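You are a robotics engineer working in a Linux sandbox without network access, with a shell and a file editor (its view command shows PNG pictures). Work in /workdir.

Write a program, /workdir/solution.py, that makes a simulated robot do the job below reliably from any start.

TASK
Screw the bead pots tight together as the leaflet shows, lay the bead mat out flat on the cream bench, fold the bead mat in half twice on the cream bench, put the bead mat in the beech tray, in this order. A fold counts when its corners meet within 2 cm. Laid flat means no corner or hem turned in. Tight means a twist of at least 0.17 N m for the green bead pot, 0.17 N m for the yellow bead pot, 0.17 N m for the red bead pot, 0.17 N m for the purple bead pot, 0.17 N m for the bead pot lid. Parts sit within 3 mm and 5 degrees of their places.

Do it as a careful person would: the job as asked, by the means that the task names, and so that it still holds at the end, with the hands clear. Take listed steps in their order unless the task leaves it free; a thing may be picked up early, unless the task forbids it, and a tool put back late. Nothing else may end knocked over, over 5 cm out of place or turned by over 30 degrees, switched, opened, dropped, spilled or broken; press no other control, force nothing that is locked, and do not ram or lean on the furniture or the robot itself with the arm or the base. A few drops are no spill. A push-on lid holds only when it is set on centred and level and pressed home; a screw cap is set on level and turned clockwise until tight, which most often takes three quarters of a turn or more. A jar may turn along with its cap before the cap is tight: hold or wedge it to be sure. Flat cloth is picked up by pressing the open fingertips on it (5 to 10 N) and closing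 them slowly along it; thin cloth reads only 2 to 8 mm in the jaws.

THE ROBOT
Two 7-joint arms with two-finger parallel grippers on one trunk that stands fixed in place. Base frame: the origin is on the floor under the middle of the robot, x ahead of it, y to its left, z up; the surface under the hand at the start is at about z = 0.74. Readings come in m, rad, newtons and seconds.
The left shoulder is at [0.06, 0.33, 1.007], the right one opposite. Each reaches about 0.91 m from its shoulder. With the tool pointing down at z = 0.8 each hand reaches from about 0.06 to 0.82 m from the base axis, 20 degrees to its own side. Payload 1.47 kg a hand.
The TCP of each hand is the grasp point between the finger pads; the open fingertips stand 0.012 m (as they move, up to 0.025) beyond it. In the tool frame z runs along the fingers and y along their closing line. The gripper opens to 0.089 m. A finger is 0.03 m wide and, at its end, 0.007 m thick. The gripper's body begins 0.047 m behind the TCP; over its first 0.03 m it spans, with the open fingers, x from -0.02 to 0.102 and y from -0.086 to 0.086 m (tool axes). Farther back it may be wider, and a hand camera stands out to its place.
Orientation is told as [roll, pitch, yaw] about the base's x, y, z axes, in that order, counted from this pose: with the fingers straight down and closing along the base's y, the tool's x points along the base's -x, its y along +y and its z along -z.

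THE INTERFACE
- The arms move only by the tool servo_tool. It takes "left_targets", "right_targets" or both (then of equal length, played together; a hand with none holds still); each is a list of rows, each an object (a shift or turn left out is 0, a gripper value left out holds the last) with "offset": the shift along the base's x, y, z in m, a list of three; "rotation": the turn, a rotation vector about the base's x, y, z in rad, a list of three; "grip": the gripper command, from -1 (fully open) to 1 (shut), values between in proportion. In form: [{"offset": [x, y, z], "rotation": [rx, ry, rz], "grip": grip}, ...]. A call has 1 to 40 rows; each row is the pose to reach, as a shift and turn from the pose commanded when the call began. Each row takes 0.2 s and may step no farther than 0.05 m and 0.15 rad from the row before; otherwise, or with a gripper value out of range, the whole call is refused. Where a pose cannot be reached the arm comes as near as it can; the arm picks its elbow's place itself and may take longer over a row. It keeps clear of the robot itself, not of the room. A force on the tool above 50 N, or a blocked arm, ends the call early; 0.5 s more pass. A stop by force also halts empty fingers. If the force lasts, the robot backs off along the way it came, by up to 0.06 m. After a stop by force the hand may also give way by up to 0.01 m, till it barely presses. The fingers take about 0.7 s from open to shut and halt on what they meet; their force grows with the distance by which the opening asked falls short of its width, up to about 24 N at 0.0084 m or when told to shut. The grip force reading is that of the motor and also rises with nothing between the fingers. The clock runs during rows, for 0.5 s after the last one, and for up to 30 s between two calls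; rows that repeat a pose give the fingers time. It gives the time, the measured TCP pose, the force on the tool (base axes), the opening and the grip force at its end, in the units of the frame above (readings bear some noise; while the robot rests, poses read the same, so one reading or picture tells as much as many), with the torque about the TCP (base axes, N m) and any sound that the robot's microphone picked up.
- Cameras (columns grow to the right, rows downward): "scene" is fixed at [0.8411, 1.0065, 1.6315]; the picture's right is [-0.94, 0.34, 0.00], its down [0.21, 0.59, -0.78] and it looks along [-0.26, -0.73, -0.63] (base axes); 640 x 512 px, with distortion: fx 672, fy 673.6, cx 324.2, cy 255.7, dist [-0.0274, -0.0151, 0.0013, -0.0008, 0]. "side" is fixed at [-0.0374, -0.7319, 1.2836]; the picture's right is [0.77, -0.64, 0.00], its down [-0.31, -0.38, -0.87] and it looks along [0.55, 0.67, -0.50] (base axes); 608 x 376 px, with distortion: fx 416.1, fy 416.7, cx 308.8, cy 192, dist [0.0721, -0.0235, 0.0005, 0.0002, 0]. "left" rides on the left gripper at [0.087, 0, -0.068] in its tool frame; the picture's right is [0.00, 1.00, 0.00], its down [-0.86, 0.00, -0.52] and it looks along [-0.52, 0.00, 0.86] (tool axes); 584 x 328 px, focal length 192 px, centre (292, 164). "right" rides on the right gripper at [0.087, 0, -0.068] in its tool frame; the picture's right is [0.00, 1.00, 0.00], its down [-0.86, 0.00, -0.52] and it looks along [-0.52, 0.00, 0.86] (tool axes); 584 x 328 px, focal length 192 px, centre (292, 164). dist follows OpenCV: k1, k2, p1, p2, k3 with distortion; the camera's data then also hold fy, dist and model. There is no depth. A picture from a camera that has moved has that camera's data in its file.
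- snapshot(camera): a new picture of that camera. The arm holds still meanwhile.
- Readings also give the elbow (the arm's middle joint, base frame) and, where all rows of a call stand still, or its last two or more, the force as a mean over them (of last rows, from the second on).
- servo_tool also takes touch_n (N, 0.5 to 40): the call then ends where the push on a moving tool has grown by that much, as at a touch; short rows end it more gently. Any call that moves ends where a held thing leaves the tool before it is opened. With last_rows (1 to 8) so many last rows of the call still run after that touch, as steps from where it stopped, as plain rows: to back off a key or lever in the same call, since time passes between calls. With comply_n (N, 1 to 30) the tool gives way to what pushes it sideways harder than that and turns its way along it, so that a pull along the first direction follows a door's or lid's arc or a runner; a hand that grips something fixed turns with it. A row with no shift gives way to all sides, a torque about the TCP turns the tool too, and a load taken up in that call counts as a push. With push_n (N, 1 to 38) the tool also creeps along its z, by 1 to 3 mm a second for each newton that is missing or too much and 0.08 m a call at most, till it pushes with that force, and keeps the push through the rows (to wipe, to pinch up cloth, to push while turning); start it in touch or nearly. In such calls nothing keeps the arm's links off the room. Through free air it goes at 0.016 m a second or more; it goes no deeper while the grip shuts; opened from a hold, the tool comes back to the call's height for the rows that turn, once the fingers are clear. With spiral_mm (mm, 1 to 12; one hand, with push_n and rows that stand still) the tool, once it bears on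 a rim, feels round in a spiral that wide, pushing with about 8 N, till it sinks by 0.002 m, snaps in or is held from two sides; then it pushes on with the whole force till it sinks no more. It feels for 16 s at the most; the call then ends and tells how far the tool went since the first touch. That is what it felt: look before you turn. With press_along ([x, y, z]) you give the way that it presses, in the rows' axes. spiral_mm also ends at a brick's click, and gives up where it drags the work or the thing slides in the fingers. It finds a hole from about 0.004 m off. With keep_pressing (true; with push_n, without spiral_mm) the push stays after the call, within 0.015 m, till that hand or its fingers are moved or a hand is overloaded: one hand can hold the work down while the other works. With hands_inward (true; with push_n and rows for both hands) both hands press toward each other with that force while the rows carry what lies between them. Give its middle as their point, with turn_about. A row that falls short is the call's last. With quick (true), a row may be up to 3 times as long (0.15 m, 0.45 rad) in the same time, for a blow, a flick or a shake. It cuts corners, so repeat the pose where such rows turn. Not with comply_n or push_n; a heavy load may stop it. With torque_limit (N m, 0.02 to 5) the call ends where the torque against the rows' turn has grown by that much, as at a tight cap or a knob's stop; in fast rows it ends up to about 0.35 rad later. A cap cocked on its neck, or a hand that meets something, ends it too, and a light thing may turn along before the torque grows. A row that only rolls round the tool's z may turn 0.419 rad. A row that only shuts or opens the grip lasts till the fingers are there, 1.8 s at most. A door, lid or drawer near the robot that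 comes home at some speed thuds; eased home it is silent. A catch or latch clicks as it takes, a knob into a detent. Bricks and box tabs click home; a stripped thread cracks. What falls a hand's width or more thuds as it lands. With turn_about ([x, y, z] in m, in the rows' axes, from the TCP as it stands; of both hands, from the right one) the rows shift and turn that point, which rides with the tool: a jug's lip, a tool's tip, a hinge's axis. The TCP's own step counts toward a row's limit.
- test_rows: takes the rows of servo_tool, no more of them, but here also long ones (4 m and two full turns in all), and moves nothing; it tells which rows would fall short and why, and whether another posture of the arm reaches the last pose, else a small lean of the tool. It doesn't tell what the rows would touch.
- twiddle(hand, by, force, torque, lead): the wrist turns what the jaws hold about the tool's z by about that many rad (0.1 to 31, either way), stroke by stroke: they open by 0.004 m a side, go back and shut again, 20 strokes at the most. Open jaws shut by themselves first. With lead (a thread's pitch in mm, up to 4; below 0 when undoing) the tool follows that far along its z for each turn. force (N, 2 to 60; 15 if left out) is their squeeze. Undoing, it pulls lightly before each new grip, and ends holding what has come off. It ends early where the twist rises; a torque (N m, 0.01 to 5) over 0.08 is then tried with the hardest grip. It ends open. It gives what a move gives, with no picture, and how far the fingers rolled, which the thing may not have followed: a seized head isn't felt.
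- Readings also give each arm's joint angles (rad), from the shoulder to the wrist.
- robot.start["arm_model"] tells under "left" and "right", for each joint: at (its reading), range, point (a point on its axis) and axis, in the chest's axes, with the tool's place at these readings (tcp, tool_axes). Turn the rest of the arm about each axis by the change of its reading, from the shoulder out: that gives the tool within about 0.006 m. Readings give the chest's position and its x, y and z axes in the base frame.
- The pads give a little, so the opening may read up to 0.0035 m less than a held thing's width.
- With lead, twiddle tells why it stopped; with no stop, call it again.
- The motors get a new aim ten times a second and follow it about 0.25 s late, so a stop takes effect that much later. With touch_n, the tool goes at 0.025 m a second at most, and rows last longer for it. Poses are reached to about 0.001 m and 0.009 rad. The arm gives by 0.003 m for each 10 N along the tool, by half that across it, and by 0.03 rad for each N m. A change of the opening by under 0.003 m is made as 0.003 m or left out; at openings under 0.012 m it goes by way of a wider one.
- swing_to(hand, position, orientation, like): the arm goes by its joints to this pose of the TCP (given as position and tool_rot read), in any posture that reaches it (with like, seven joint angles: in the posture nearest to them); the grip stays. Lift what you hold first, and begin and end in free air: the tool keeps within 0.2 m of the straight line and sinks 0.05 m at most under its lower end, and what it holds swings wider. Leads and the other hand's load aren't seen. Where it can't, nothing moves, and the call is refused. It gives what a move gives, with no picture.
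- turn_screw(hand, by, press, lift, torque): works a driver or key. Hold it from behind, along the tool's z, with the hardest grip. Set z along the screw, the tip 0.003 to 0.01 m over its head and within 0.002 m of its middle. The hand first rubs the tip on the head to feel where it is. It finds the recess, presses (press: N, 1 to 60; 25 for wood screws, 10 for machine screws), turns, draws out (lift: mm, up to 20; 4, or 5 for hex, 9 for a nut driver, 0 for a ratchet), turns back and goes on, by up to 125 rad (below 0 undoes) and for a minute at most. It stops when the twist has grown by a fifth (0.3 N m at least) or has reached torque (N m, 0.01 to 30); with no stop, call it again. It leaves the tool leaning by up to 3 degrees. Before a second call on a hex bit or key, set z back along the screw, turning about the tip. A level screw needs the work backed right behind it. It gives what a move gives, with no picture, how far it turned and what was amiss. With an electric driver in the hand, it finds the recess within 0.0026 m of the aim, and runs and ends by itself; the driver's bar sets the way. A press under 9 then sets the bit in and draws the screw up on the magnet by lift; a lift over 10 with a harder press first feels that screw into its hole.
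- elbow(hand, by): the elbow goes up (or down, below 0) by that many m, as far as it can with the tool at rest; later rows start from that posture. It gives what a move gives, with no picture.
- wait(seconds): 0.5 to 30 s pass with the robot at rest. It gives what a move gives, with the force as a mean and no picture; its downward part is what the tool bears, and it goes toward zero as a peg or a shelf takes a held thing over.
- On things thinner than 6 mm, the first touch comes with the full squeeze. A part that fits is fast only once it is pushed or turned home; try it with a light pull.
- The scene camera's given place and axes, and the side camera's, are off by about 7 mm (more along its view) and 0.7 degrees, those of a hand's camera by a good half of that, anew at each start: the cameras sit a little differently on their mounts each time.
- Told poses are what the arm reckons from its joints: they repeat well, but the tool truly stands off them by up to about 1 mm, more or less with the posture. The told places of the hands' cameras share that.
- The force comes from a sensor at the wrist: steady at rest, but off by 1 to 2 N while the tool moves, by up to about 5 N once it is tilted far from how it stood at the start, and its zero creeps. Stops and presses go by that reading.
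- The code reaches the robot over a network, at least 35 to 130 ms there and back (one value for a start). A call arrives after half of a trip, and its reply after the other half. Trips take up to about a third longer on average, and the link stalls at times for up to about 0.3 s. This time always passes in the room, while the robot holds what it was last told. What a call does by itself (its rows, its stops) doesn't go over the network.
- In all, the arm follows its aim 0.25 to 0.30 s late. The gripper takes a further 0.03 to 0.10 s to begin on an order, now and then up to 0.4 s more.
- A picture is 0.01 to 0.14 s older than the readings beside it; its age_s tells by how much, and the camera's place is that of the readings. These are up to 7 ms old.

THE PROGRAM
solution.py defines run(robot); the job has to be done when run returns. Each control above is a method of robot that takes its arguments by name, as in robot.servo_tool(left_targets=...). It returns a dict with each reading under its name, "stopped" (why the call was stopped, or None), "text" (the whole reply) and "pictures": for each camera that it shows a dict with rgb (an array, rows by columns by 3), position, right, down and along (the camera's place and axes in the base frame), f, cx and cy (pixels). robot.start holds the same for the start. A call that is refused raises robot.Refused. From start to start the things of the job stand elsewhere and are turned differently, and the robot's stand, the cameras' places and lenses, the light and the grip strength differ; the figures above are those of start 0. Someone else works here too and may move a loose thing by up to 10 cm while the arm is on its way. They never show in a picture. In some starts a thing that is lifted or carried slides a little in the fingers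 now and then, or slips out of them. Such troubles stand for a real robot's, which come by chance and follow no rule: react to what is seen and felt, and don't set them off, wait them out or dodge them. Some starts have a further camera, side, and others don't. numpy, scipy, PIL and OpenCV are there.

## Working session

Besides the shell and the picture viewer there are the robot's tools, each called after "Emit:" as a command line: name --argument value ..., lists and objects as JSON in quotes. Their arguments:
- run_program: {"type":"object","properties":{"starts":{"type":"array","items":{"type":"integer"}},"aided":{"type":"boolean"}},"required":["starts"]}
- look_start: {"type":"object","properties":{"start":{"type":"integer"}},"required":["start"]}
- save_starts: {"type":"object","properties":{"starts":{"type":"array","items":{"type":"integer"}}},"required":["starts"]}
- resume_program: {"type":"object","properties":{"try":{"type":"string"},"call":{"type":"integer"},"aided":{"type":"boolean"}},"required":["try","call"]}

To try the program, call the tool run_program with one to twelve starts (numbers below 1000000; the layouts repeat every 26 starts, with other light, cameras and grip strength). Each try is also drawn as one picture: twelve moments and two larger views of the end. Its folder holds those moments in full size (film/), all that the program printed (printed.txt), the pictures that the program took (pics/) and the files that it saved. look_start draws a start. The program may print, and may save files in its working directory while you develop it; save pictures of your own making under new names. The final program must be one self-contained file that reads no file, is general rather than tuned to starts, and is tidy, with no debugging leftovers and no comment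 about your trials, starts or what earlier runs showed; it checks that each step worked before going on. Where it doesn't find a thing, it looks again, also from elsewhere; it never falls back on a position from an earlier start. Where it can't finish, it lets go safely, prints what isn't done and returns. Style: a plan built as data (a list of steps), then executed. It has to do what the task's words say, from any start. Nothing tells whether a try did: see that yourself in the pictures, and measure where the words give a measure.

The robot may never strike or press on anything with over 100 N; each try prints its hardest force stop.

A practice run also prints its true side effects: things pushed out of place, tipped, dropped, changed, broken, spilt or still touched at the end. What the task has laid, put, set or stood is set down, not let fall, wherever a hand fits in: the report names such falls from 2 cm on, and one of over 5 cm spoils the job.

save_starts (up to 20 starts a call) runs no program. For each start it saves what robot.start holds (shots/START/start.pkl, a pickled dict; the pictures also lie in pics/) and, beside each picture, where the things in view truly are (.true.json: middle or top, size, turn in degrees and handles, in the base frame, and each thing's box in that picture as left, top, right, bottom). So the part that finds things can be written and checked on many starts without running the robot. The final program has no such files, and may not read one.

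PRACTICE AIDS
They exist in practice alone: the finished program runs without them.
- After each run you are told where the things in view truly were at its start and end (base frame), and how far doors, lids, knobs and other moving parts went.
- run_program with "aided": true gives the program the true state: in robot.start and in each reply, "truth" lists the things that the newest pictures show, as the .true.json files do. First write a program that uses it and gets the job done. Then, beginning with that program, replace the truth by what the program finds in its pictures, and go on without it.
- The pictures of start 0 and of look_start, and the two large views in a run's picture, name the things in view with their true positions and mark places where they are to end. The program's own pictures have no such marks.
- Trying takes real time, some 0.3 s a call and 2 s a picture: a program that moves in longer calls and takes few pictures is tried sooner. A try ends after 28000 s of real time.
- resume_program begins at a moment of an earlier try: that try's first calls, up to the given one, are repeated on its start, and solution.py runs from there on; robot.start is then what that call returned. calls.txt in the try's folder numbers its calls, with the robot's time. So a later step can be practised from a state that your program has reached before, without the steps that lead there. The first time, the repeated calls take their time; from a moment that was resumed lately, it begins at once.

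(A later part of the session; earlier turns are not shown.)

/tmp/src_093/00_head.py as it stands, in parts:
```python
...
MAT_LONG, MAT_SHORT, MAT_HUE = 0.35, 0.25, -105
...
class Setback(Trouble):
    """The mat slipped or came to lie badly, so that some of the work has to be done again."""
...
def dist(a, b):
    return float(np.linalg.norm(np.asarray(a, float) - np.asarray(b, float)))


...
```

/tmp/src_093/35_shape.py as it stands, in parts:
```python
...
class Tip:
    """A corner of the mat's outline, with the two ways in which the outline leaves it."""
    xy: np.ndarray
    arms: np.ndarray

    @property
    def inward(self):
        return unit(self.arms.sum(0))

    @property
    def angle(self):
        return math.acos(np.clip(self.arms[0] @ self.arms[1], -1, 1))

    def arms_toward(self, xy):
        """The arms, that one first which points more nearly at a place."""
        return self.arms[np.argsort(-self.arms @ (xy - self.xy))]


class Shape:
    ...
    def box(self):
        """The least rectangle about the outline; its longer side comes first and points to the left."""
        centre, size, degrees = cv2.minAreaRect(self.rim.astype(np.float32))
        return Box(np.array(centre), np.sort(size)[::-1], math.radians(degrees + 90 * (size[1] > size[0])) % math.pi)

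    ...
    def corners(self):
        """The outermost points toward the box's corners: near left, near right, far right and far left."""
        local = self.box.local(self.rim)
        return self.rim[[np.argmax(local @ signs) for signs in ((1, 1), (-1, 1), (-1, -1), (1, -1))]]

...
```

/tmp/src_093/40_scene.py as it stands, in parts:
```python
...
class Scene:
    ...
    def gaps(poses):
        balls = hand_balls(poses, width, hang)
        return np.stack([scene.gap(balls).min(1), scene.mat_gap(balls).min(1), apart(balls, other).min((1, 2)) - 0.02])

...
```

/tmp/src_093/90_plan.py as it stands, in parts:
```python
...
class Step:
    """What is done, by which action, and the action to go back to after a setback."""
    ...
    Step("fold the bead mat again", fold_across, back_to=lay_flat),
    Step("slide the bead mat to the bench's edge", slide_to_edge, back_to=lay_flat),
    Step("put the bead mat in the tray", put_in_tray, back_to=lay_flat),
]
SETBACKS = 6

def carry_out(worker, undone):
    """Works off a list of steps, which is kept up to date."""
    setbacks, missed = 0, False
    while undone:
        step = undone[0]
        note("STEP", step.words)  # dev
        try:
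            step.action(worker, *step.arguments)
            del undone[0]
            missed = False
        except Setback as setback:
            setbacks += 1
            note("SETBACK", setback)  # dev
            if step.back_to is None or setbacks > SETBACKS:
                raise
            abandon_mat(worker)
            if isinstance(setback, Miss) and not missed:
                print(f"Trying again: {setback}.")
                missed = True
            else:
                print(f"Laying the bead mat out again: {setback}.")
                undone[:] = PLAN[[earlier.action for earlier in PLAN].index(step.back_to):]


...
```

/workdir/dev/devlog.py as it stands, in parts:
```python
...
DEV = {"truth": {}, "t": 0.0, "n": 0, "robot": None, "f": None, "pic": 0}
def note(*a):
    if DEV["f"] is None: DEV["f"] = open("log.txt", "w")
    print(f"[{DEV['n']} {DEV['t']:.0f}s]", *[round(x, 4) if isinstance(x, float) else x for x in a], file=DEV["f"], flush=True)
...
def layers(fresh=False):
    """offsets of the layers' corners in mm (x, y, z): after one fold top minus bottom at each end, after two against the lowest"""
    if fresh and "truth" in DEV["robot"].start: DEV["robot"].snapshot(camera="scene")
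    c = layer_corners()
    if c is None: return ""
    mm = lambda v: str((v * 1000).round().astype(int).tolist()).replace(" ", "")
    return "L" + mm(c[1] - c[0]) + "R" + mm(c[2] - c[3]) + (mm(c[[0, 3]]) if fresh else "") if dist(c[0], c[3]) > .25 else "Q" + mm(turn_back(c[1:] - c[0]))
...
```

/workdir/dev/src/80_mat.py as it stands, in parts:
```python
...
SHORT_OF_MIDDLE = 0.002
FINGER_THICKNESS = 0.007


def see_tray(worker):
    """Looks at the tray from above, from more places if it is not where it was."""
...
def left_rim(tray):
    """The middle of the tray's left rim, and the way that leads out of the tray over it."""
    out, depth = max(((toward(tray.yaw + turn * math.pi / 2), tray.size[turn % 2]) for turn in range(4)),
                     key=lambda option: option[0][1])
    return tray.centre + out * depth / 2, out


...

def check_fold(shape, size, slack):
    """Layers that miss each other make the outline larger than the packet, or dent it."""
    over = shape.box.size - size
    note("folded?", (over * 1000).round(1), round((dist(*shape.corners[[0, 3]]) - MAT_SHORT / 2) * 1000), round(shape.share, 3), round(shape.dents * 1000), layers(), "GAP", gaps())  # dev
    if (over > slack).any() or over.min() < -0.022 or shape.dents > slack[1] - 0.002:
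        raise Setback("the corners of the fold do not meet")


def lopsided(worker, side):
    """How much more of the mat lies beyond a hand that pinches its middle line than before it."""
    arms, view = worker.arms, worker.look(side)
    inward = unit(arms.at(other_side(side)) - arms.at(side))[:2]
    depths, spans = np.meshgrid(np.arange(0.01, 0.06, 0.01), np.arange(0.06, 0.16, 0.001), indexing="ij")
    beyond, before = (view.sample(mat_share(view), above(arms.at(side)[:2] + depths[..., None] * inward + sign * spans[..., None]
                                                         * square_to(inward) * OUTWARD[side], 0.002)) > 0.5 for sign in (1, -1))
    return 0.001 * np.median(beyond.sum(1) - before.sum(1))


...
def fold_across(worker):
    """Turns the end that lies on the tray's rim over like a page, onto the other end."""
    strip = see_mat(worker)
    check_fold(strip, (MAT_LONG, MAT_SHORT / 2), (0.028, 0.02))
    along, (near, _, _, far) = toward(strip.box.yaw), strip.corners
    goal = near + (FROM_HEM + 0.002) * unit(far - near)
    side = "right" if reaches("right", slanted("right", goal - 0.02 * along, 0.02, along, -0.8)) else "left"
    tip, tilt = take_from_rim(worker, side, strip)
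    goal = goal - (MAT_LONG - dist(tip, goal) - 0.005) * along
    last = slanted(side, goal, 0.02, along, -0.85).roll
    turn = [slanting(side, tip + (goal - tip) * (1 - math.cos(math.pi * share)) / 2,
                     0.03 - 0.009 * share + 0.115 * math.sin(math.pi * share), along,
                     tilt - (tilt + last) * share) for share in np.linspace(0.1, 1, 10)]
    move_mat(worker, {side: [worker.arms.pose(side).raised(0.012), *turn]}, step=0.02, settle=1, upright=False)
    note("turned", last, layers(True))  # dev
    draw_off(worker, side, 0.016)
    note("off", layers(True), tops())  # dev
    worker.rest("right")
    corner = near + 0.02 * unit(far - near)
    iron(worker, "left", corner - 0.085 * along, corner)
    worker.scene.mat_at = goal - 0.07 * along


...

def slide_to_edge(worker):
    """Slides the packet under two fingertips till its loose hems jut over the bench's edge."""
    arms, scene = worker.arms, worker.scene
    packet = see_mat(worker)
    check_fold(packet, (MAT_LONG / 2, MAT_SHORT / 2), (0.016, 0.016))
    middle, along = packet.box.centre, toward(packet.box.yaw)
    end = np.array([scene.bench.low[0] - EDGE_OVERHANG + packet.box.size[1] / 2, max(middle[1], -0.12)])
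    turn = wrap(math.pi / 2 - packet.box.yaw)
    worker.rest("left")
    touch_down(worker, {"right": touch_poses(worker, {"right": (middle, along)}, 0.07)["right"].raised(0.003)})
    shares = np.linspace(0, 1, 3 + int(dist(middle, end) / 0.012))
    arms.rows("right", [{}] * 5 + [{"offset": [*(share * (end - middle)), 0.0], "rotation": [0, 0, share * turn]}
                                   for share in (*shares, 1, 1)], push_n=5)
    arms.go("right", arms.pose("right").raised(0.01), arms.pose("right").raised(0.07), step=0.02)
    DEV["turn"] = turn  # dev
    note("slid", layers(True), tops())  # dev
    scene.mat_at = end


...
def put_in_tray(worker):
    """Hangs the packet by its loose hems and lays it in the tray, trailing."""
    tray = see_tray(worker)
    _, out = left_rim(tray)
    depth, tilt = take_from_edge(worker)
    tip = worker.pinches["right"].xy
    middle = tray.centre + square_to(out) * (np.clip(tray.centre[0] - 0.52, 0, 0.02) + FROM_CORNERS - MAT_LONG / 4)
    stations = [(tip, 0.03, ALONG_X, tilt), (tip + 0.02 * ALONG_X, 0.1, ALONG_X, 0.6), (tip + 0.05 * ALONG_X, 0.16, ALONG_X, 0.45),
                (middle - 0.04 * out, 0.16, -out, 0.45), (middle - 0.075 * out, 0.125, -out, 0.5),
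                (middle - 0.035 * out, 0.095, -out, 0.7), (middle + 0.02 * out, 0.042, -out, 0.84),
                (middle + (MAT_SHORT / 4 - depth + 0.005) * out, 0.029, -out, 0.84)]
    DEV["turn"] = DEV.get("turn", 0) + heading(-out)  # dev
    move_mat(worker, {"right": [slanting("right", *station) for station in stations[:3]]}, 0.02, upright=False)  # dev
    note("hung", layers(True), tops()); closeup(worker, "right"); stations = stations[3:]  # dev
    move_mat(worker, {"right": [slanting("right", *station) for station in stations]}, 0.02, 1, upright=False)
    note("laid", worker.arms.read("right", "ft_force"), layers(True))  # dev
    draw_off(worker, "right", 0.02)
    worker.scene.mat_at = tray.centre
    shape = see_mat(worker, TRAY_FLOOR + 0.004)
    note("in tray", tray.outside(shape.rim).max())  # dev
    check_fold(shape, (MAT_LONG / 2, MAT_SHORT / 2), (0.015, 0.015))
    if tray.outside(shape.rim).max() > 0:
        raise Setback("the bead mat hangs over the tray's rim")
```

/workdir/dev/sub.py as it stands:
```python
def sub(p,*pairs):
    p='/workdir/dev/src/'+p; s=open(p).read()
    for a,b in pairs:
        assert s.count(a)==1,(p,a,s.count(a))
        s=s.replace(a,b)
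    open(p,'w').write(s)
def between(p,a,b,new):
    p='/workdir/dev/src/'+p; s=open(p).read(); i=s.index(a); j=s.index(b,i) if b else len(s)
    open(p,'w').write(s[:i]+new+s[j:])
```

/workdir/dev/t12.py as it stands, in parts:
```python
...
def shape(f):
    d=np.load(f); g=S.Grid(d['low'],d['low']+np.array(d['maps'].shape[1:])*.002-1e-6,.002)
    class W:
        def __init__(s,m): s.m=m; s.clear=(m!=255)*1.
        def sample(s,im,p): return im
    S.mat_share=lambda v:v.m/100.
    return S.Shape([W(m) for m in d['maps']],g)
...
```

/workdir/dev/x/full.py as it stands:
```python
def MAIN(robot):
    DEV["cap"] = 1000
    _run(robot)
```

```bash
cd /workdir/dev; sed -n '/^class Worker/,/def look/p' src/50_worker.py; cat > /tmp/e.py <<'EOF'
from sub import *
between('80_mat.py','def check_fold(shape, size, slack):','def lopsided(worker, side):','''def check_fold(worker, shape, size, slack):
    """Layers that miss each other make the outline longer or wider than the packet, or dent it; slack is for those three."""
    over = shape.box.size - size
    note("folded?", (over * 1000).round(1), round((dist(*shape.corners[[0, 3]]) - MAT_SHORT / 2) * 1000), round(shape.share, 3), round(shape.dents * 1000, 1), layers(), "GAP", gaps())  # dev
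    if over.min() < -0.022 or (np.append(over, shape.dents) > worker.leniency * np.array(slack)).any():
        raise Setback("the corners of the fold do not meet")


''')
sub('80_mat.py',
 ('check_fold(strip, (MAT_LONG, MAT_SHORT / 2), (0.028, 0.02))','check_fold(worker, strip, (MAT_LONG, MAT_SHORT / 2), (0.028, 0.02, 0.018))'),
 ('check_fold(packet, (MAT_LONG / 2, MAT_SHORT / 2), (0.016, 0.016))','check_fold(worker, packet, PACKET, (0.012, 0.016, 0.011))'),
 ('check_fold(shape, (MAT_LONG / 2, MAT_SHORT / 2), (0.015, 0.015))','check_fold(worker, shape, PACKET, (0.008, 0.011, 0.008))'),
 ('FINGER_THICKNESS = 0.007\n','FINGER_THICKNESS = 0.007\nPACKET = MAT_LONG / 2, MAT_SHORT / 2\n'),
 ('''    tray = see_tray(worker)
    _, out = left_rim(tray)
    depth, tilt''','''    slide_to_edge(worker)
    tray = see_tray(worker)
    _, out = left_rim(tray)
    depth, tilt'''),
 ('DEV["turn"] = turn  # dev','DEV["turn"] = DEV.get("turn", 0) + turn  # dev'))
sub('90_plan.py',
 ('''    Step("slide the bead mat to the bench's edge", slide_to_edge, back_to=lay_flat),\n''',''),
 ('SETBACKS = 6','SETBACKS = 8'),
 ('''                print(f"Laying the bead mat out again: {setback}.")\n''','''                print(f"Laying the bead mat out again: {setback}.")\n                worker.leniency += 0.08\n'''))
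between('35_shape.py','    @property\n    def nose','    @property\n    def lacks','')
EOF
PYTHONPATH=. python3 /tmp/e.py; python3 ck.py x
```

```text
class Worker:
    """The robot together with what it has learnt of the scene."""

    def __init__(self, robot):
        self.arms = Arms(robot)
        self.cameras = {side: Camera(robot.start["pictures"][side]) for side in SIDES}
        self.sightings, self.landmarks = [], {}
        self.scene = None
        self.hang = dict.fromkeys(SIDES, 0.0)
        self.pinches = {}
        self.trailing = np.zeros(2)

    def look(self, side):
undefined set()
unused ['bare_worker', 'keep_views', 'true_left', 'nose'] []
```

```bash
cd /workdir/dev; PYTHONPATH=. python3 -c "
from sub import *
sub('50_worker.py',('        self.trailing = np.zeros(2)\n','        self.trailing = np.zeros(2)\n        self.leniency = 1.0\n'))"; grep -n "nose" src/*.py devlog.py | head; python3 build.py x/full.py && python3 ck.py; rm -rf /tmp/src_094; cp -r src /tmp/src_094
```

```text
undefined set()
```

Emit:
run_program --starts '[66,67,68,69,70,71,72,73,74,75,76,77]' --aided true

```text
start 66: the program ran to its end; ended at 1001 s after 589 calls; force stops 0; side effects: none; picture: runs/094_start66/film.png
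truly, at the start (base frame, m): blue bead pot middle [0.624, 0.187, 0.756], turned -100.0 degrees; green bead pot middle [0.59, -0.027, 0.756], turned -172.0 degrees; yellow bead pot middle [0.623, 0.06, 0.756], turned 118.0 degrees; red bead pot middle [0.506, -0.078, 0.756], turned 139.0 degrees; purple bead pot middle [0.627, -0.233, 0.756], turned 87.0 degrees; bead pot lid middle [0.549, 0.292, 0.747], turned 14.0 degrees; bead mat middle [0.428, 0.278, 0.759], its own corners [[0.416, 0.414, 0.748], [0.462, 0.292, 0.753], [0.428, 0.237, 0.785], [0.477, 0.349, 0.741]], 25% lying open; cream bench top [0.587, -0.04, 0.74], turned -90.0 degrees; beech tray top [0.436, -0.366, 0.745], turned -85.0 degrees; beech tray middle [0.436, -0.366, 0.752], turned -85.0 degrees; bead pot leaflet middle [0.781, -0.04, 0.873], turned -90.0 degrees
truly, at the end (base frame, m): blue bead pot middle [0.701, 0.502, 0.756], turned 136.0 degrees; green bead pot middle [0.701, 0.502, 0.782], turned 75.0 degrees; yellow bead pot middle [0.701, 0.502, 0.808], turned 17.0 degrees; red bead pot middle [0.701, 0.502, 0.834], turned 57.0 degrees; purple bead pot middle [0.701, 0.502, 0.86], turned 53.0 degrees; bead pot lid middle [0.701, 0.502, 0.877], turned 26.0 degrees; bead mat middle [0.457, -0.015, 0.742], its own corners [[0.332, -0.196, 0.747], [0.331, 0.155, 0.741], [0.583, 0.162, 0.746], [0.582, -0.188, 0.748]], 99% lying open; cream bench top [0.587, -0.04, 0.74], turned -90.0 degrees; beech tray top [0.436, -0.364, 0.745], turned -85.0 degrees; beech tray middle [0.436, -0.364, 0.752], turned -85.0 degrees; bead pot leaflet middle [0.781, -0.04, 0.873], turned -90.0 degrees
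Laying the bead mat out again: the corners of the fold do not meet.
RuntimeError: dev time cap

start 67: the program ran to its end; ended at 1000 s after 597 calls; force stops 0; side effects: none; picture: runs/094_start67/film.png
truly, at the start (base frame, m): blue bead pot middle [0.542, -0.026, 0.756], turned -179.0 degrees; green bead pot middle [0.636, -0.107, 0.756], turned -73.0 degrees; yellow bead pot middle [0.798, 0.121, 0.756], turned -145.0 degrees; red bead pot middle [0.654, -0.207, 0.756], turned 9.0 degrees; purple bead pot middle [0.486, -0.163, 0.756], turned 8.0 degrees; bead pot lid middle [0.634, 0.022, 0.747], turned 30.0 degrees; bead mat middle [0.401, 0.074, 0.757], its own corners [[0.448, 0.207, 0.742], [0.446, 0.084, 0.751], [0.407, 0.013, 0.773], [0.441, 0.109, 0.794]], 26% lying open; cream bench top [0.637, -0.19, 0.74], turned -90.0 degrees; beech tray top [0.596, -0.551, 0.745], turned -111.0 degrees; beech tray middle [0.596, -0.551, 0.752], turned -111.0 degrees; bead pot leaflet middle [0.825, -0.169, 0.873], turned -89.0 degrees
truly, at the end (base frame, m): blue bead pot middle [0.721, 0.361, 0.756], turned 75.0 degrees; green bead pot middle [0.721, 0.361, 0.782], turned -127.0 degrees; yellow bead pot middle [0.721, 0.361, 0.808], turned 101.0 degrees; red bead pot middle [0.721, 0.361, 0.834], turned -60.0 degrees; purple bead pot middle [0.721, 0.361, 0.86], turned -60.0 degrees; bead pot lid middle [0.721, 0.361, 0.877], turned -18.0 degrees; bead mat middle [0.522, -0.009, 0.751], its own corners [[0.571, 0.146, 0.741], [0.533, -0.162, 0.765], [0.528, -0.142, 0.758], [0.409, 0.081, 0.746]], 43% lying open; cream bench top [0.637, -0.19, 0.74], turned -90.0 degrees; beech tray top [0.596, -0.551, 0.745], turned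 -111.0 degrees; bead pot leaflet middle [0.841, -0.172, 0.873], turned -91.0 degrees
Laying the bead mat out again: the corners of the fold do not meet.
RuntimeError: dev time cap

start 68: the program ran to its end; ended at 1003 s after 588 calls; force stops 0; side effects: bm mat is still touched; picture: runs/094_start68/film.png
truly, at the start (base frame, m): blue bead pot middle [0.664, -0.137, 0.756], turned 163.0 degrees; green bead pot middle [0.52, -0.099, 0.756], turned -95.0 degrees; yellow bead pot middle [0.66, 0.162, 0.756], turned -26.0 degrees; red bead pot middle [0.63, -0.049, 0.756], turned 18.0 degrees; purple bead pot middle [0.538, -0.189, 0.756], turned 140.0 degrees; bead pot lid middle [0.559, 0.27, 0.747], turned -177.0 degrees; bead mat middle [0.424, 0.183, 0.758], its own corners [[0.401, 0.303, 0.748], [0.463, 0.201, 0.751], [0.431, 0.128, 0.774], [0.511, 0.208, 0.741]], 25% lying open; cream bench top [0.637, -0.09, 0.74], turned -90.0 degrees; beech tray top [0.613, -0.479, 0.745], turned -93.0 degrees; beech tray middle [0.613, -0.479, 0.752], turned -93.0 degrees
truly, at the end (base frame, m): blue bead pot middle [0.721, 0.382, 0.756], turned 101.0 degrees; green bead pot middle [0.721, 0.382, 0.782], turned -155.0 degrees; yellow bead pot middle [0.721, 0.382, 0.808], turned -104.0 degrees; red bead pot middle [0.721, 0.382, 0.834], turned -51.0 degrees; purple bead pot middle [0.721, 0.382, 0.86], turned 62.0 degrees; bead pot lid middle [0.721, 0.382, 0.877], turned 104.0 degrees; bead mat middle [0.511, 0.0, 0.743], its own corners [[0.553, -0.143, 0.75], [0.61, 0.177, 0.749], [0.372, 0.155, 0.741], [0.425, -0.177, 0.753]], 88% lying open; cream bench top [0.637, -0.09, 0.74], turned -90.0 degrees; beech tray top [0.613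, -0.479, 0.745], turned -93.0 degrees; bead pot leaflet middle [0.817, -0.09, 0.873], turned -89.0 degrees; beech tray middle [0.613, -0.479, 0.752], turned -93.0 degrees
RuntimeError: dev time cap

start 69: the program ran to its end; ended at 1001 s after 617 calls; force stops 0; side effects: none; picture: runs/094_start69/film.png
truly, at the start (base frame, m): blue bead pot middle [0.623, 0.126, 0.756], turned 9.0 degrees; green bead pot middle [0.586, -0.302, 0.756], turned 84.0 degrees; yellow bead pot middle [0.566, -0.129, 0.756], turned 167.0 degrees; red bead pot middle [0.578, -0.002, 0.756], turned -123.0 degrees; purple bead pot middle [0.546, -0.222, 0.756], turned -15.0 degrees; bead pot lid middle [0.605, 0.204, 0.747], turned -147.0 degrees; bead mat middle [0.41, 0.077, 0.756], its own corners [[0.451, 0.189, 0.747], [0.455, 0.076, 0.752], [0.368, 0.045, 0.775], [0.509, 0.097, 0.741]], 29% lying open; cream bench top [0.587, -0.14, 0.74], turned -90.0 degrees; beech tray top [0.554, -0.531, 0.745], turned -96.0 degrees; bead pot leaflet middle [0.781, -0.14, 0.873], turned -90.0 degrees
truly, at the end (base frame, m): blue bead pot middle [0.716, 0.416, 0.756], turned -107.0 degrees; green bead pot middle [0.716, 0.416, 0.782], turned 95.0 degrees; yellow bead pot middle [0.716, 0.416, 0.808], turned 61.0 degrees; red bead pot middle [0.716, 0.416, 0.834], turned 166.0 degrees; purple bead pot middle [0.716, 0.416, 0.86], turned -67.0 degrees; bead pot lid middle [0.716, 0.416, 0.877], turned 153.0 degrees; bead mat middle [0.534, -0.158, 0.745], its own corners [[0.489, -0.059, 0.744], [0.475, -0.084, 0.742], [0.479, -0.082, 0.742], [0.487, -0.068, 0.75]], 27% lying open; cream bench top [0.587, -0.14, 0.74], turned -90.0 degrees; beech tray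 top [0.554, -0.527, 0.745], turned -96.0 degrees; bead pot leaflet middle [0.781, -0.14, 0.873], turned -90.0 degrees
Laying the bead mat out again: the corners of the fold do not meet.
RuntimeError: dev time cap

start 70: the program ran to its end; ended at 1002 s after 576 calls; force stops 0; side effects: bm mat is still touched; picture: runs/094_start70/film.png
truly, at the start (base frame, m): blue bead pot middle [0.523, 0.714, 0.756], turned -55.0 degrees; green bead pot middle [0.495, 0.56, 0.756], turned -172.0 degrees; yellow bead pot middle [0.574, 0.608, 0.756], turned 93.0 degrees; red bead pot middle [0.413, 0.455, 0.756], turned 64.0 degrees; purple bead pot middle [0.568, 0.361, 0.756], turned 25.0 degrees; bead pot lid middle [0.609, 0.702, 0.747], turned 17.0 degrees; bead mat middle [0.363, 0.722, 0.757], its own corners [[0.408, 0.85, 0.773], [0.404, 0.735, 0.741], [0.35, 0.687, 0.772], [0.43, 0.74, 0.741]], 28% lying open; cream bench top [0.537, 0.41, 0.74], turned -90.0 degrees; beech tray top [0.479, 0.02, 0.745], turned -109.0 degrees; beech tray middle [0.479, 0.02, 0.752], turned -109.0 degrees
truly, at the end (base frame, m): blue bead pot middle [0.295, 0.945, 0.756], turned -128.0 degrees; green bead pot middle [0.295, 0.945, 0.782], turned -165.0 degrees; yellow bead pot middle [0.295, 0.945, 0.808], turned 57.0 degrees; red bead pot middle [0.295, 0.945, 0.834], turned 20.0 degrees; purple bead pot middle [0.295, 0.945, 0.86], turned 30.0 degrees; bead pot lid middle [0.295, 0.945, 0.877], turned -20.0 degrees; bead mat middle [0.379, 0.447, 0.75], its own corners [[0.377, 0.237, 0.746], [0.35, 0.458, 0.745], [0.375, 0.668, 0.762], [0.333, 0.401, 0.744]], 30% lying open; cream bench top [0.537, 0.41, 0.74], turned -90.0 degrees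; beech tray top [0.479, 0.02, 0.745], turned -109.0 degrees; beech tray middle [0.479, 0.02, 0.752], turned -109.0 degrees; bead pot leaflet middle [0.731, 0.41, 0.873], turned -90.0 degrees
RuntimeError: dev time cap

start 71: the program ran to its end; ended at 1003 s after 569 calls; force stops 0; side effects: bm mat is still touched; picture: runs/094_start71/film.png
truly, at the start (base frame, m): blue bead pot middle [0.461, -0.171, 0.756], turned 96.0 degrees; green bead pot middle [0.57, -0.153, 0.756], turned 47.0 degrees; yellow bead pot middle [0.586, 0.099, 0.756], turned 69.0 degrees; red bead pot middle [0.616, 0.021, 0.756], turned -76.0 degrees; purple bead pot middle [0.506, -0.058, 0.756], turned 168.0 degrees; bead pot lid middle [0.756, 0.263, 0.747], turned -169.0 degrees; bead mat middle [0.471, 0.231, 0.756], its own corners [[0.511, 0.368, 0.742], [0.507, 0.243, 0.75], [0.47, 0.18, 0.767], [0.555, 0.252, 0.741]], 30% lying open; cream bench top [0.587, -0.04, 0.74], turned -90.0 degrees; beech tray top [0.456, -0.407, 0.745], turned -104.0 degrees; beech tray middle [0.456, -0.407, 0.752], turned -104.0 degrees; bead pot leaflet middle [0.781, -0.04, 0.873], turned -90.0 degrees
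truly, at the end (base frame, m): blue bead pot middle [0.7, 0.501, 0.756], turned 62.0 degrees; green bead pot middle [0.7, 0.501, 0.782], turned 9.0 degrees; yellow bead pot middle [0.7, 0.501, 0.808], turned 9.0 degrees; red bead pot middle [0.7, 0.501, 0.834], turned -90.0 degrees; purple bead pot middle [0.7, 0.501, 0.86], turned 97.0 degrees; bead pot lid middle [0.7, 0.501, 0.877], turned 129.0 degrees; bead mat middle [0.419, -0.198, 1.06], its own corners [[0.446, -0.162, 0.903], [0.45, -0.229, 0.952], [0.439, -0.164, 1.074], [0.404, -0.252, 1.031]], 12% lying open; cream bench top [0.587, -0.04, 0.74], turned -90.0 degrees; beech tray top [0.456, -0.407, 0.745], turned -104.0 degrees; beech tray middle [0.456, -0.407, 0.752], turned -104.0 degrees
Laying the bead mat out again: the corners of the fold do not meet.
RuntimeError: dev time cap

start 72: the program ran to its end; ended at 1002 s after 603 calls; force stops 0; side effects: bm mat is still touched; picture: runs/094_start72/film.png
truly, at the start (base frame, m): blue bead pot middle [0.553, -0.218, 0.756], turned -86.0 degrees; green bead pot middle [0.517, -0.31, 0.756], turned 134.0 degrees; yellow bead pot middle [0.531, 0.025, 0.756], turned -3.0 degrees; red bead pot middle [0.55, 0.105, 0.756], turned -178.0 degrees; purple bead pot middle [0.58, -0.079, 0.756], turned -8.0 degrees; bead pot lid middle [0.706, 0.143, 0.747], turned -128.0 degrees; bead mat middle [0.41, 0.183, 0.759], its own corners [[0.41, 0.293, 0.762], [0.457, 0.189, 0.75], [0.412, 0.139, 0.769], [0.491, 0.211, 0.741]], 25% lying open; cream bench top [0.587, -0.14, 0.74], turned -90.0 degrees; beech tray top [0.474, -0.503, 0.745], turned -102.0 degrees; beech tray middle [0.474, -0.503, 0.752], turned -102.0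 degrees; bead pot leaflet middle [0.772, -0.121, 0.873], turned -91.0 degrees
truly, at the end (base frame, m): blue bead pot middle [0.715, 0.407, 0.756], turned -169.0 degrees; green bead pot middle [0.715, 0.407, 0.782], turned 75.0 degrees; yellow bead pot middle [0.715, 0.407, 0.808], turned -31.0 degrees; purple bead pot middle [0.715, 0.407, 0.86], turned -23.0 degrees; bead pot lid middle [0.715, 0.407, 0.877], turned 172.0 degrees; bead mat middle [0.442, 0.004, 0.744], its own corners [[0.507, -0.198, 0.757], [0.334, 0.077, 0.753], [0.513, 0.203, 0.756], [0.314, -0.061, 0.75]], 55% lying open; cream bench top [0.587, -0.14, 0.74], turned -90.0 degrees; beech tray top [0.474, -0.501, 0.745], turned -102.0 degrees; bead pot leaflet middle [0.772, -0.121, 0.873], turned -91.0 degrees; beech tray middle [0.474, -0.501, 0.752], turned -102.0 degrees
Laying the bead mat out again: the bead mat slipped from the fingers.
Trying again: the edge of the bead mat could not be taken.
Laying the bead mat out again: the edge of the bead mat could not be taken.
RuntimeError: dev time cap

start 73: the program ran to its end; ended at 1002 s after 580 calls; force stops 0; side effects: none; picture: runs/094_start73/film.png
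truly, at the start (base frame, m): blue bead pot middle [0.663, 0.072, 0.756], turned -95.0 degrees; green bead pot middle [0.473, -0.177, 0.756], turned 129.0 degrees; yellow bead pot middle [0.538, -0.016, 0.756], turned -122.0 degrees; red bead pot middle [0.535, -0.095, 0.756], turned -175.0 degrees; purple bead pot middle [0.445, -0.268, 0.756], turned -125.0 degrees; bead pot lid middle [0.572, 0.185, 0.747], turned 130.0 degrees; bead mat middle [0.347, 0.117, 0.758], its own corners [[0.339, 0.246, 0.761], [0.391, 0.145, 0.741], [0.361, 0.063, 0.775], [0.383, 0.177, 0.741]], 26% lying open; cream bench top [0.537, -0.19, 0.74], turned -90.0 degrees; beech tray top [0.519, -0.578, 0.745], turned -86.0 degrees; bead pot leaflet middle [0.727, -0.205, 0.873], turned -89.0 degrees
truly, at the end (base frame, m): blue bead pot middle [0.72, 0.363, 0.756], turned -108.0 degrees; green bead pot middle [0.72, 0.363, 0.782], turned 154.0 degrees; yellow bead pot middle [0.72, 0.363, 0.808], turned -131.0 degrees; red bead pot middle [0.72, 0.363, 0.834], turned -178.0 degrees; purple bead pot middle [0.72, 0.363, 0.86], turned -80.0 degrees; bead pot lid middle [0.72, 0.363, 0.877], turned 173.0 degrees; bead mat middle [0.307, -0.028, 0.745], its own corners [[0.341, -0.231, 0.747], [0.435, 0.11, 0.741], [0.241, 0.166, 0.741], [0.338, -0.164, 0.742]], 60% lying open; cream bench top [0.537, -0.19, 0.74], turned -90.0 degrees; beech tray top [0.521, -0.581, 0.745], turned -86.0 degrees; bead pot leaflet middle [0.727, -0.205, 0.873], turned -89.0 degrees; beech tray middle [0.521, -0.581, 0.752], turned -86.0 degrees
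Laying the bead mat out again: the corners of the fold do not meet.
RuntimeError: dev time cap

start 74: the program ran to its end; ended at 1001 s after 621 calls; force stops 0; side effects: bm mat is still touched; picture: runs/094_start74/film.png
truly, at the start (base frame, m): blue bead pot middle [0.556, -0.064, 0.756], turned 85.0 degrees; green bead pot middle [0.535, -0.203, 0.756], turned 103.0 degrees; yellow bead pot middle [0.604, 0.233, 0.756], turned -150.0 degrees; red bead pot middle [0.469, -0.09, 0.756], turned 167.0 degrees; purple bead pot middle [0.525, 0.021, 0.756], turned -99.0 degrees; bead pot lid middle [0.536, 0.145, 0.747], turned -20.0 degrees; bead mat middle [0.373, 0.22, 0.755], its own corners [[0.402, 0.361, 0.742], [0.403, 0.237, 0.742], [0.378, 0.174, 0.778], [0.469, 0.24, 0.741]], 31% lying open; cream bench top [0.537, -0.09, 0.74], turned -90.0 degrees; beech tray top [0.418, -0.386, 0.745], turned -90.0 degrees; bead pot leaflet middle [0.73, -0.076, 0.873], turned -90.0 degrees; beech tray middle [0.418, -0.386, 0.752], turned -90.0 degrees
truly, at the end (base frame, m): blue bead pot middle [0.685, 0.43, 0.756], turned -15.0 degrees; green bead pot middle [0.685, 0.43, 0.782], turned 82.0 degrees; yellow bead pot middle [0.685, 0.43, 0.808], turned 104.0 degrees; red bead pot middle [0.685, 0.43, 0.834], turned 86.0 degrees; purple bead pot middle [0.685, 0.43, 0.86], turned 162.0 degrees; bead pot lid middle [0.685, 0.43, 0.877], turned -94.0 degrees; bead mat middle [0.566, 0.002, 0.897], its own corners [[0.531, -0.131, 0.994], [0.528, 0.143, 1.012], [0.49, 0.149, 0.815], [0.58, -0.164, 0.777]], 26% lying open; cream bench top [0.537, -0.09, 0.74], turned -90.0 degrees; beech tray top [0.418, -0.386, 0.745], turned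 -90.0 degrees; bead pot leaflet middle [0.73, -0.076, 0.873], turned -90.0 degrees; beech tray middle [0.418, -0.386, 0.752], turned -90.0 degrees
Trying again: a hand cannot get at the edge of the bead mat.
Laying the bead mat out again: a hand cannot get at the edge of the bead mat.
RuntimeError: dev time cap

start 75: the program ran to its end; ended at 1001 s after 606 calls; force stops 0; side effects: none; picture: runs/094_start75/film.png
truly, at the start (base frame, m): blue bead pot middle [0.55, -0.062, 0.756], turned 51.0 degrees; green bead pot middle [0.633, -0.023, 0.756], turned 21.0 degrees; yellow bead pot middle [0.603, 0.06, 0.756], turned -82.0 degrees; red bead pot middle [0.647, -0.124, 0.756], turned 78.0 degrees; purple bead pot middle [0.734, -0.186, 0.756], turned 19.0 degrees; bead pot lid middle [0.697, 0.23, 0.747], turned -74.0 degrees; bead mat middle [0.516, 0.267, 0.757], its own corners [[0.55, 0.408, 0.746], [0.554, 0.275, 0.741], [0.507, 0.217, 0.78], [0.601, 0.283, 0.741]], 31% lying open; cream bench top [0.687, -0.04, 0.74], turned -90.0 degrees; beech tray top [0.589, -0.41, 0.745], turned -74.0 degrees; beech tray middle [0.589, -0.41, 0.752], turned -74.0 degrees
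truly, at the end (base frame, m): blue bead pot middle [0.694, 0.506, 0.756], turned 21.0 degrees; green bead pot middle [0.694, 0.506, 0.782], turned 6.0 degrees; yellow bead pot middle [0.694, 0.506, 0.808], turned -176.0 degrees; red bead pot middle [0.694, 0.506, 0.834], turned 39.0 degrees; purple bead pot middle [0.694, 0.506, 0.86], turned -41.0 degrees; bead pot lid middle [0.694, 0.506, 0.877], turned -161.0 degrees; bead mat middle [0.578, -0.004, 0.743], its own corners [[0.441, 0.164, 0.743], [0.479, -0.183, 0.741], [0.68, -0.171, 0.741], [0.689, 0.176, 0.744]], 90% lying open; cream bench top [0.687, -0.04, 0.74], turned -90.0 degrees; beech tray top [0.588, -0.407, 0.745], turned -74.0 degrees; bead pot leaflet middle [0.879, -0.066, 0.873], turned -90.0 degrees; beech tray middle [0.588, -0.407, 0.752], turned -74.0 degrees
Laying the bead mat out again: the corners of the fold do not meet.
RuntimeError: dev time cap

start 76: the program ran to its end; ended at 1007 s after 613 calls; force stops 0; side effects: bm mat is still touched; picture: runs/094_start76/film.png
truly, at the start (base frame, m): blue bead pot middle [0.564, 0.201, 0.756], turned -75.0 degrees; green bead pot middle [0.606, -0.085, 0.756], turned 103.0 degrees; yellow bead pot middle [0.526, 0.016, 0.756], turned -61.0 degrees; red bead pot middle [0.48, -0.132, 0.756], turned 54.0 degrees; purple bead pot middle [0.641, -0.323, 0.756], turned -69.0 degrees; bead pot lid middle [0.654, 0.228, 0.747], turned -94.0 degrees; bead mat middle [0.369, 0.285, 0.76], its own corners [[0.369, 0.401, 0.741], [0.417, 0.296, 0.749], [0.377, 0.229, 0.78], [0.404, 0.34, 0.744]], 23% lying open; cream bench top [0.587, -0.04, 0.74], turned -90.0 degrees; beech tray top [0.432, -0.36, 0.745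], turned -87.0 degrees; beech tray middle [0.432, -0.36, 0.752], turned -87.0 degrees; bead pot leaflet middle [0.781, -0.059, 0.873], turned -91.0 degrees
truly, at the end (base frame, m): blue bead pot middle [0.701, 0.502, 0.756], turned -113.0 degrees; green bead pot middle [0.701, 0.502, 0.782], turned 76.0 degrees; yellow bead pot middle [0.701, 0.502, 0.808], turned -102.0 degrees; red bead pot middle [0.701, 0.502, 0.834], turned 6.0 degrees; purple bead pot middle [0.701, 0.502, 0.86], turned -103.0 degrees; bead pot lid middle [0.701, 0.502, 0.877], turned -176.0 degrees; bead mat middle [0.417, -0.319, 0.753], its own corners [[0.377, -0.25, 0.776], [0.501, -0.247, 0.748], [0.487, -0.252, 0.749], [0.315, -0.25, 0.77]], 29% lying open; cream bench top [0.587, -0.04, 0.74], turned -90.0 degrees; beech tray top [0.432, -0.358, 0.745], turned -87.0 degrees; beech tray middle [0.432, -0.358, 0.752], turned -87.0 degrees; bead pot leaflet middle [0.781, -0.059, 0.873], turned -91.0 degrees
Laying the bead mat out again: the corners of the fold do not meet.
RuntimeError: dev time cap

start 77: the program ran to its end; ended at 1007 s after 572 calls; force stops 0; side effects: bm mat is still touched; picture: runs/094_start77/film.png
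truly, at the start (base frame, m): blue bead pot middle [0.416, -0.099, 0.756], turned -55.0 degrees; green bead pot middle [0.575, -0.136, 0.756], turned -139.0 degrees; yellow bead pot middle [0.595, 0.097, 0.756], turned -75.0 degrees; red bead pot middle [0.497, -0.035, 0.756], turned 76.0 degrees; purple bead pot middle [0.571, -0.228, 0.756], turned -40.0 degrees; bead pot lid middle [0.577, 0.188, 0.747], turned 52.0 degrees; bead mat middle [0.386, 0.121, 0.758], its own corners [[0.367, 0.241, 0.749], [0.424, 0.151, 0.741], [0.396, 0.066, 0.78], [0.485, 0.148, 0.741]], 26% lying open; cream bench top [0.587, -0.09, 0.74], turned -90.0 degrees; beech tray top [0.446, -0.437, 0.745], turned -97.0 degrees; bead pot leaflet middle [0.763, -0.165, 0.873], turned -88.0 degrees; beech tray middle [0.446, -0.437, 0.752], turned -97.0 degrees
truly, at the end (base frame, m): blue bead pot middle [0.716, 0.431, 0.756], turned -117.0 degrees; green bead pot middle [0.716, 0.431, 0.782], turned 160.0 degrees; yellow bead pot middle [0.716, 0.431, 0.808], turned -144.0 degrees; red bead pot middle [0.716, 0.431, 0.834], turned -9.0 degrees; purple bead pot middle [0.716, 0.431, 0.86], turned -98.0 degrees; bead pot lid middle [0.716, 0.431, 0.877], turned -13.0 degrees; bead mat middle [0.424, 0.292, 0.754], its own corners [[0.42, 0.381, 0.741], [0.418, 0.389, 0.751], [0.419, 0.392, 0.751], [0.423, 0.389, 0.743]], 17% lying open; cream bench top [0.587, -0.09, 0.74], turned -90.0 degrees; beech tray top [0.446, -0.433, 0.745], turned -97.0 degrees; beech tray middle [0.446, -0.433, 0.752], turned -97.0 degrees
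Trying again: the edge of the bead mat could not be taken.
Laying the bead mat out again: the edge of the bead mat could not be taken.
RuntimeError: dev time cap
```

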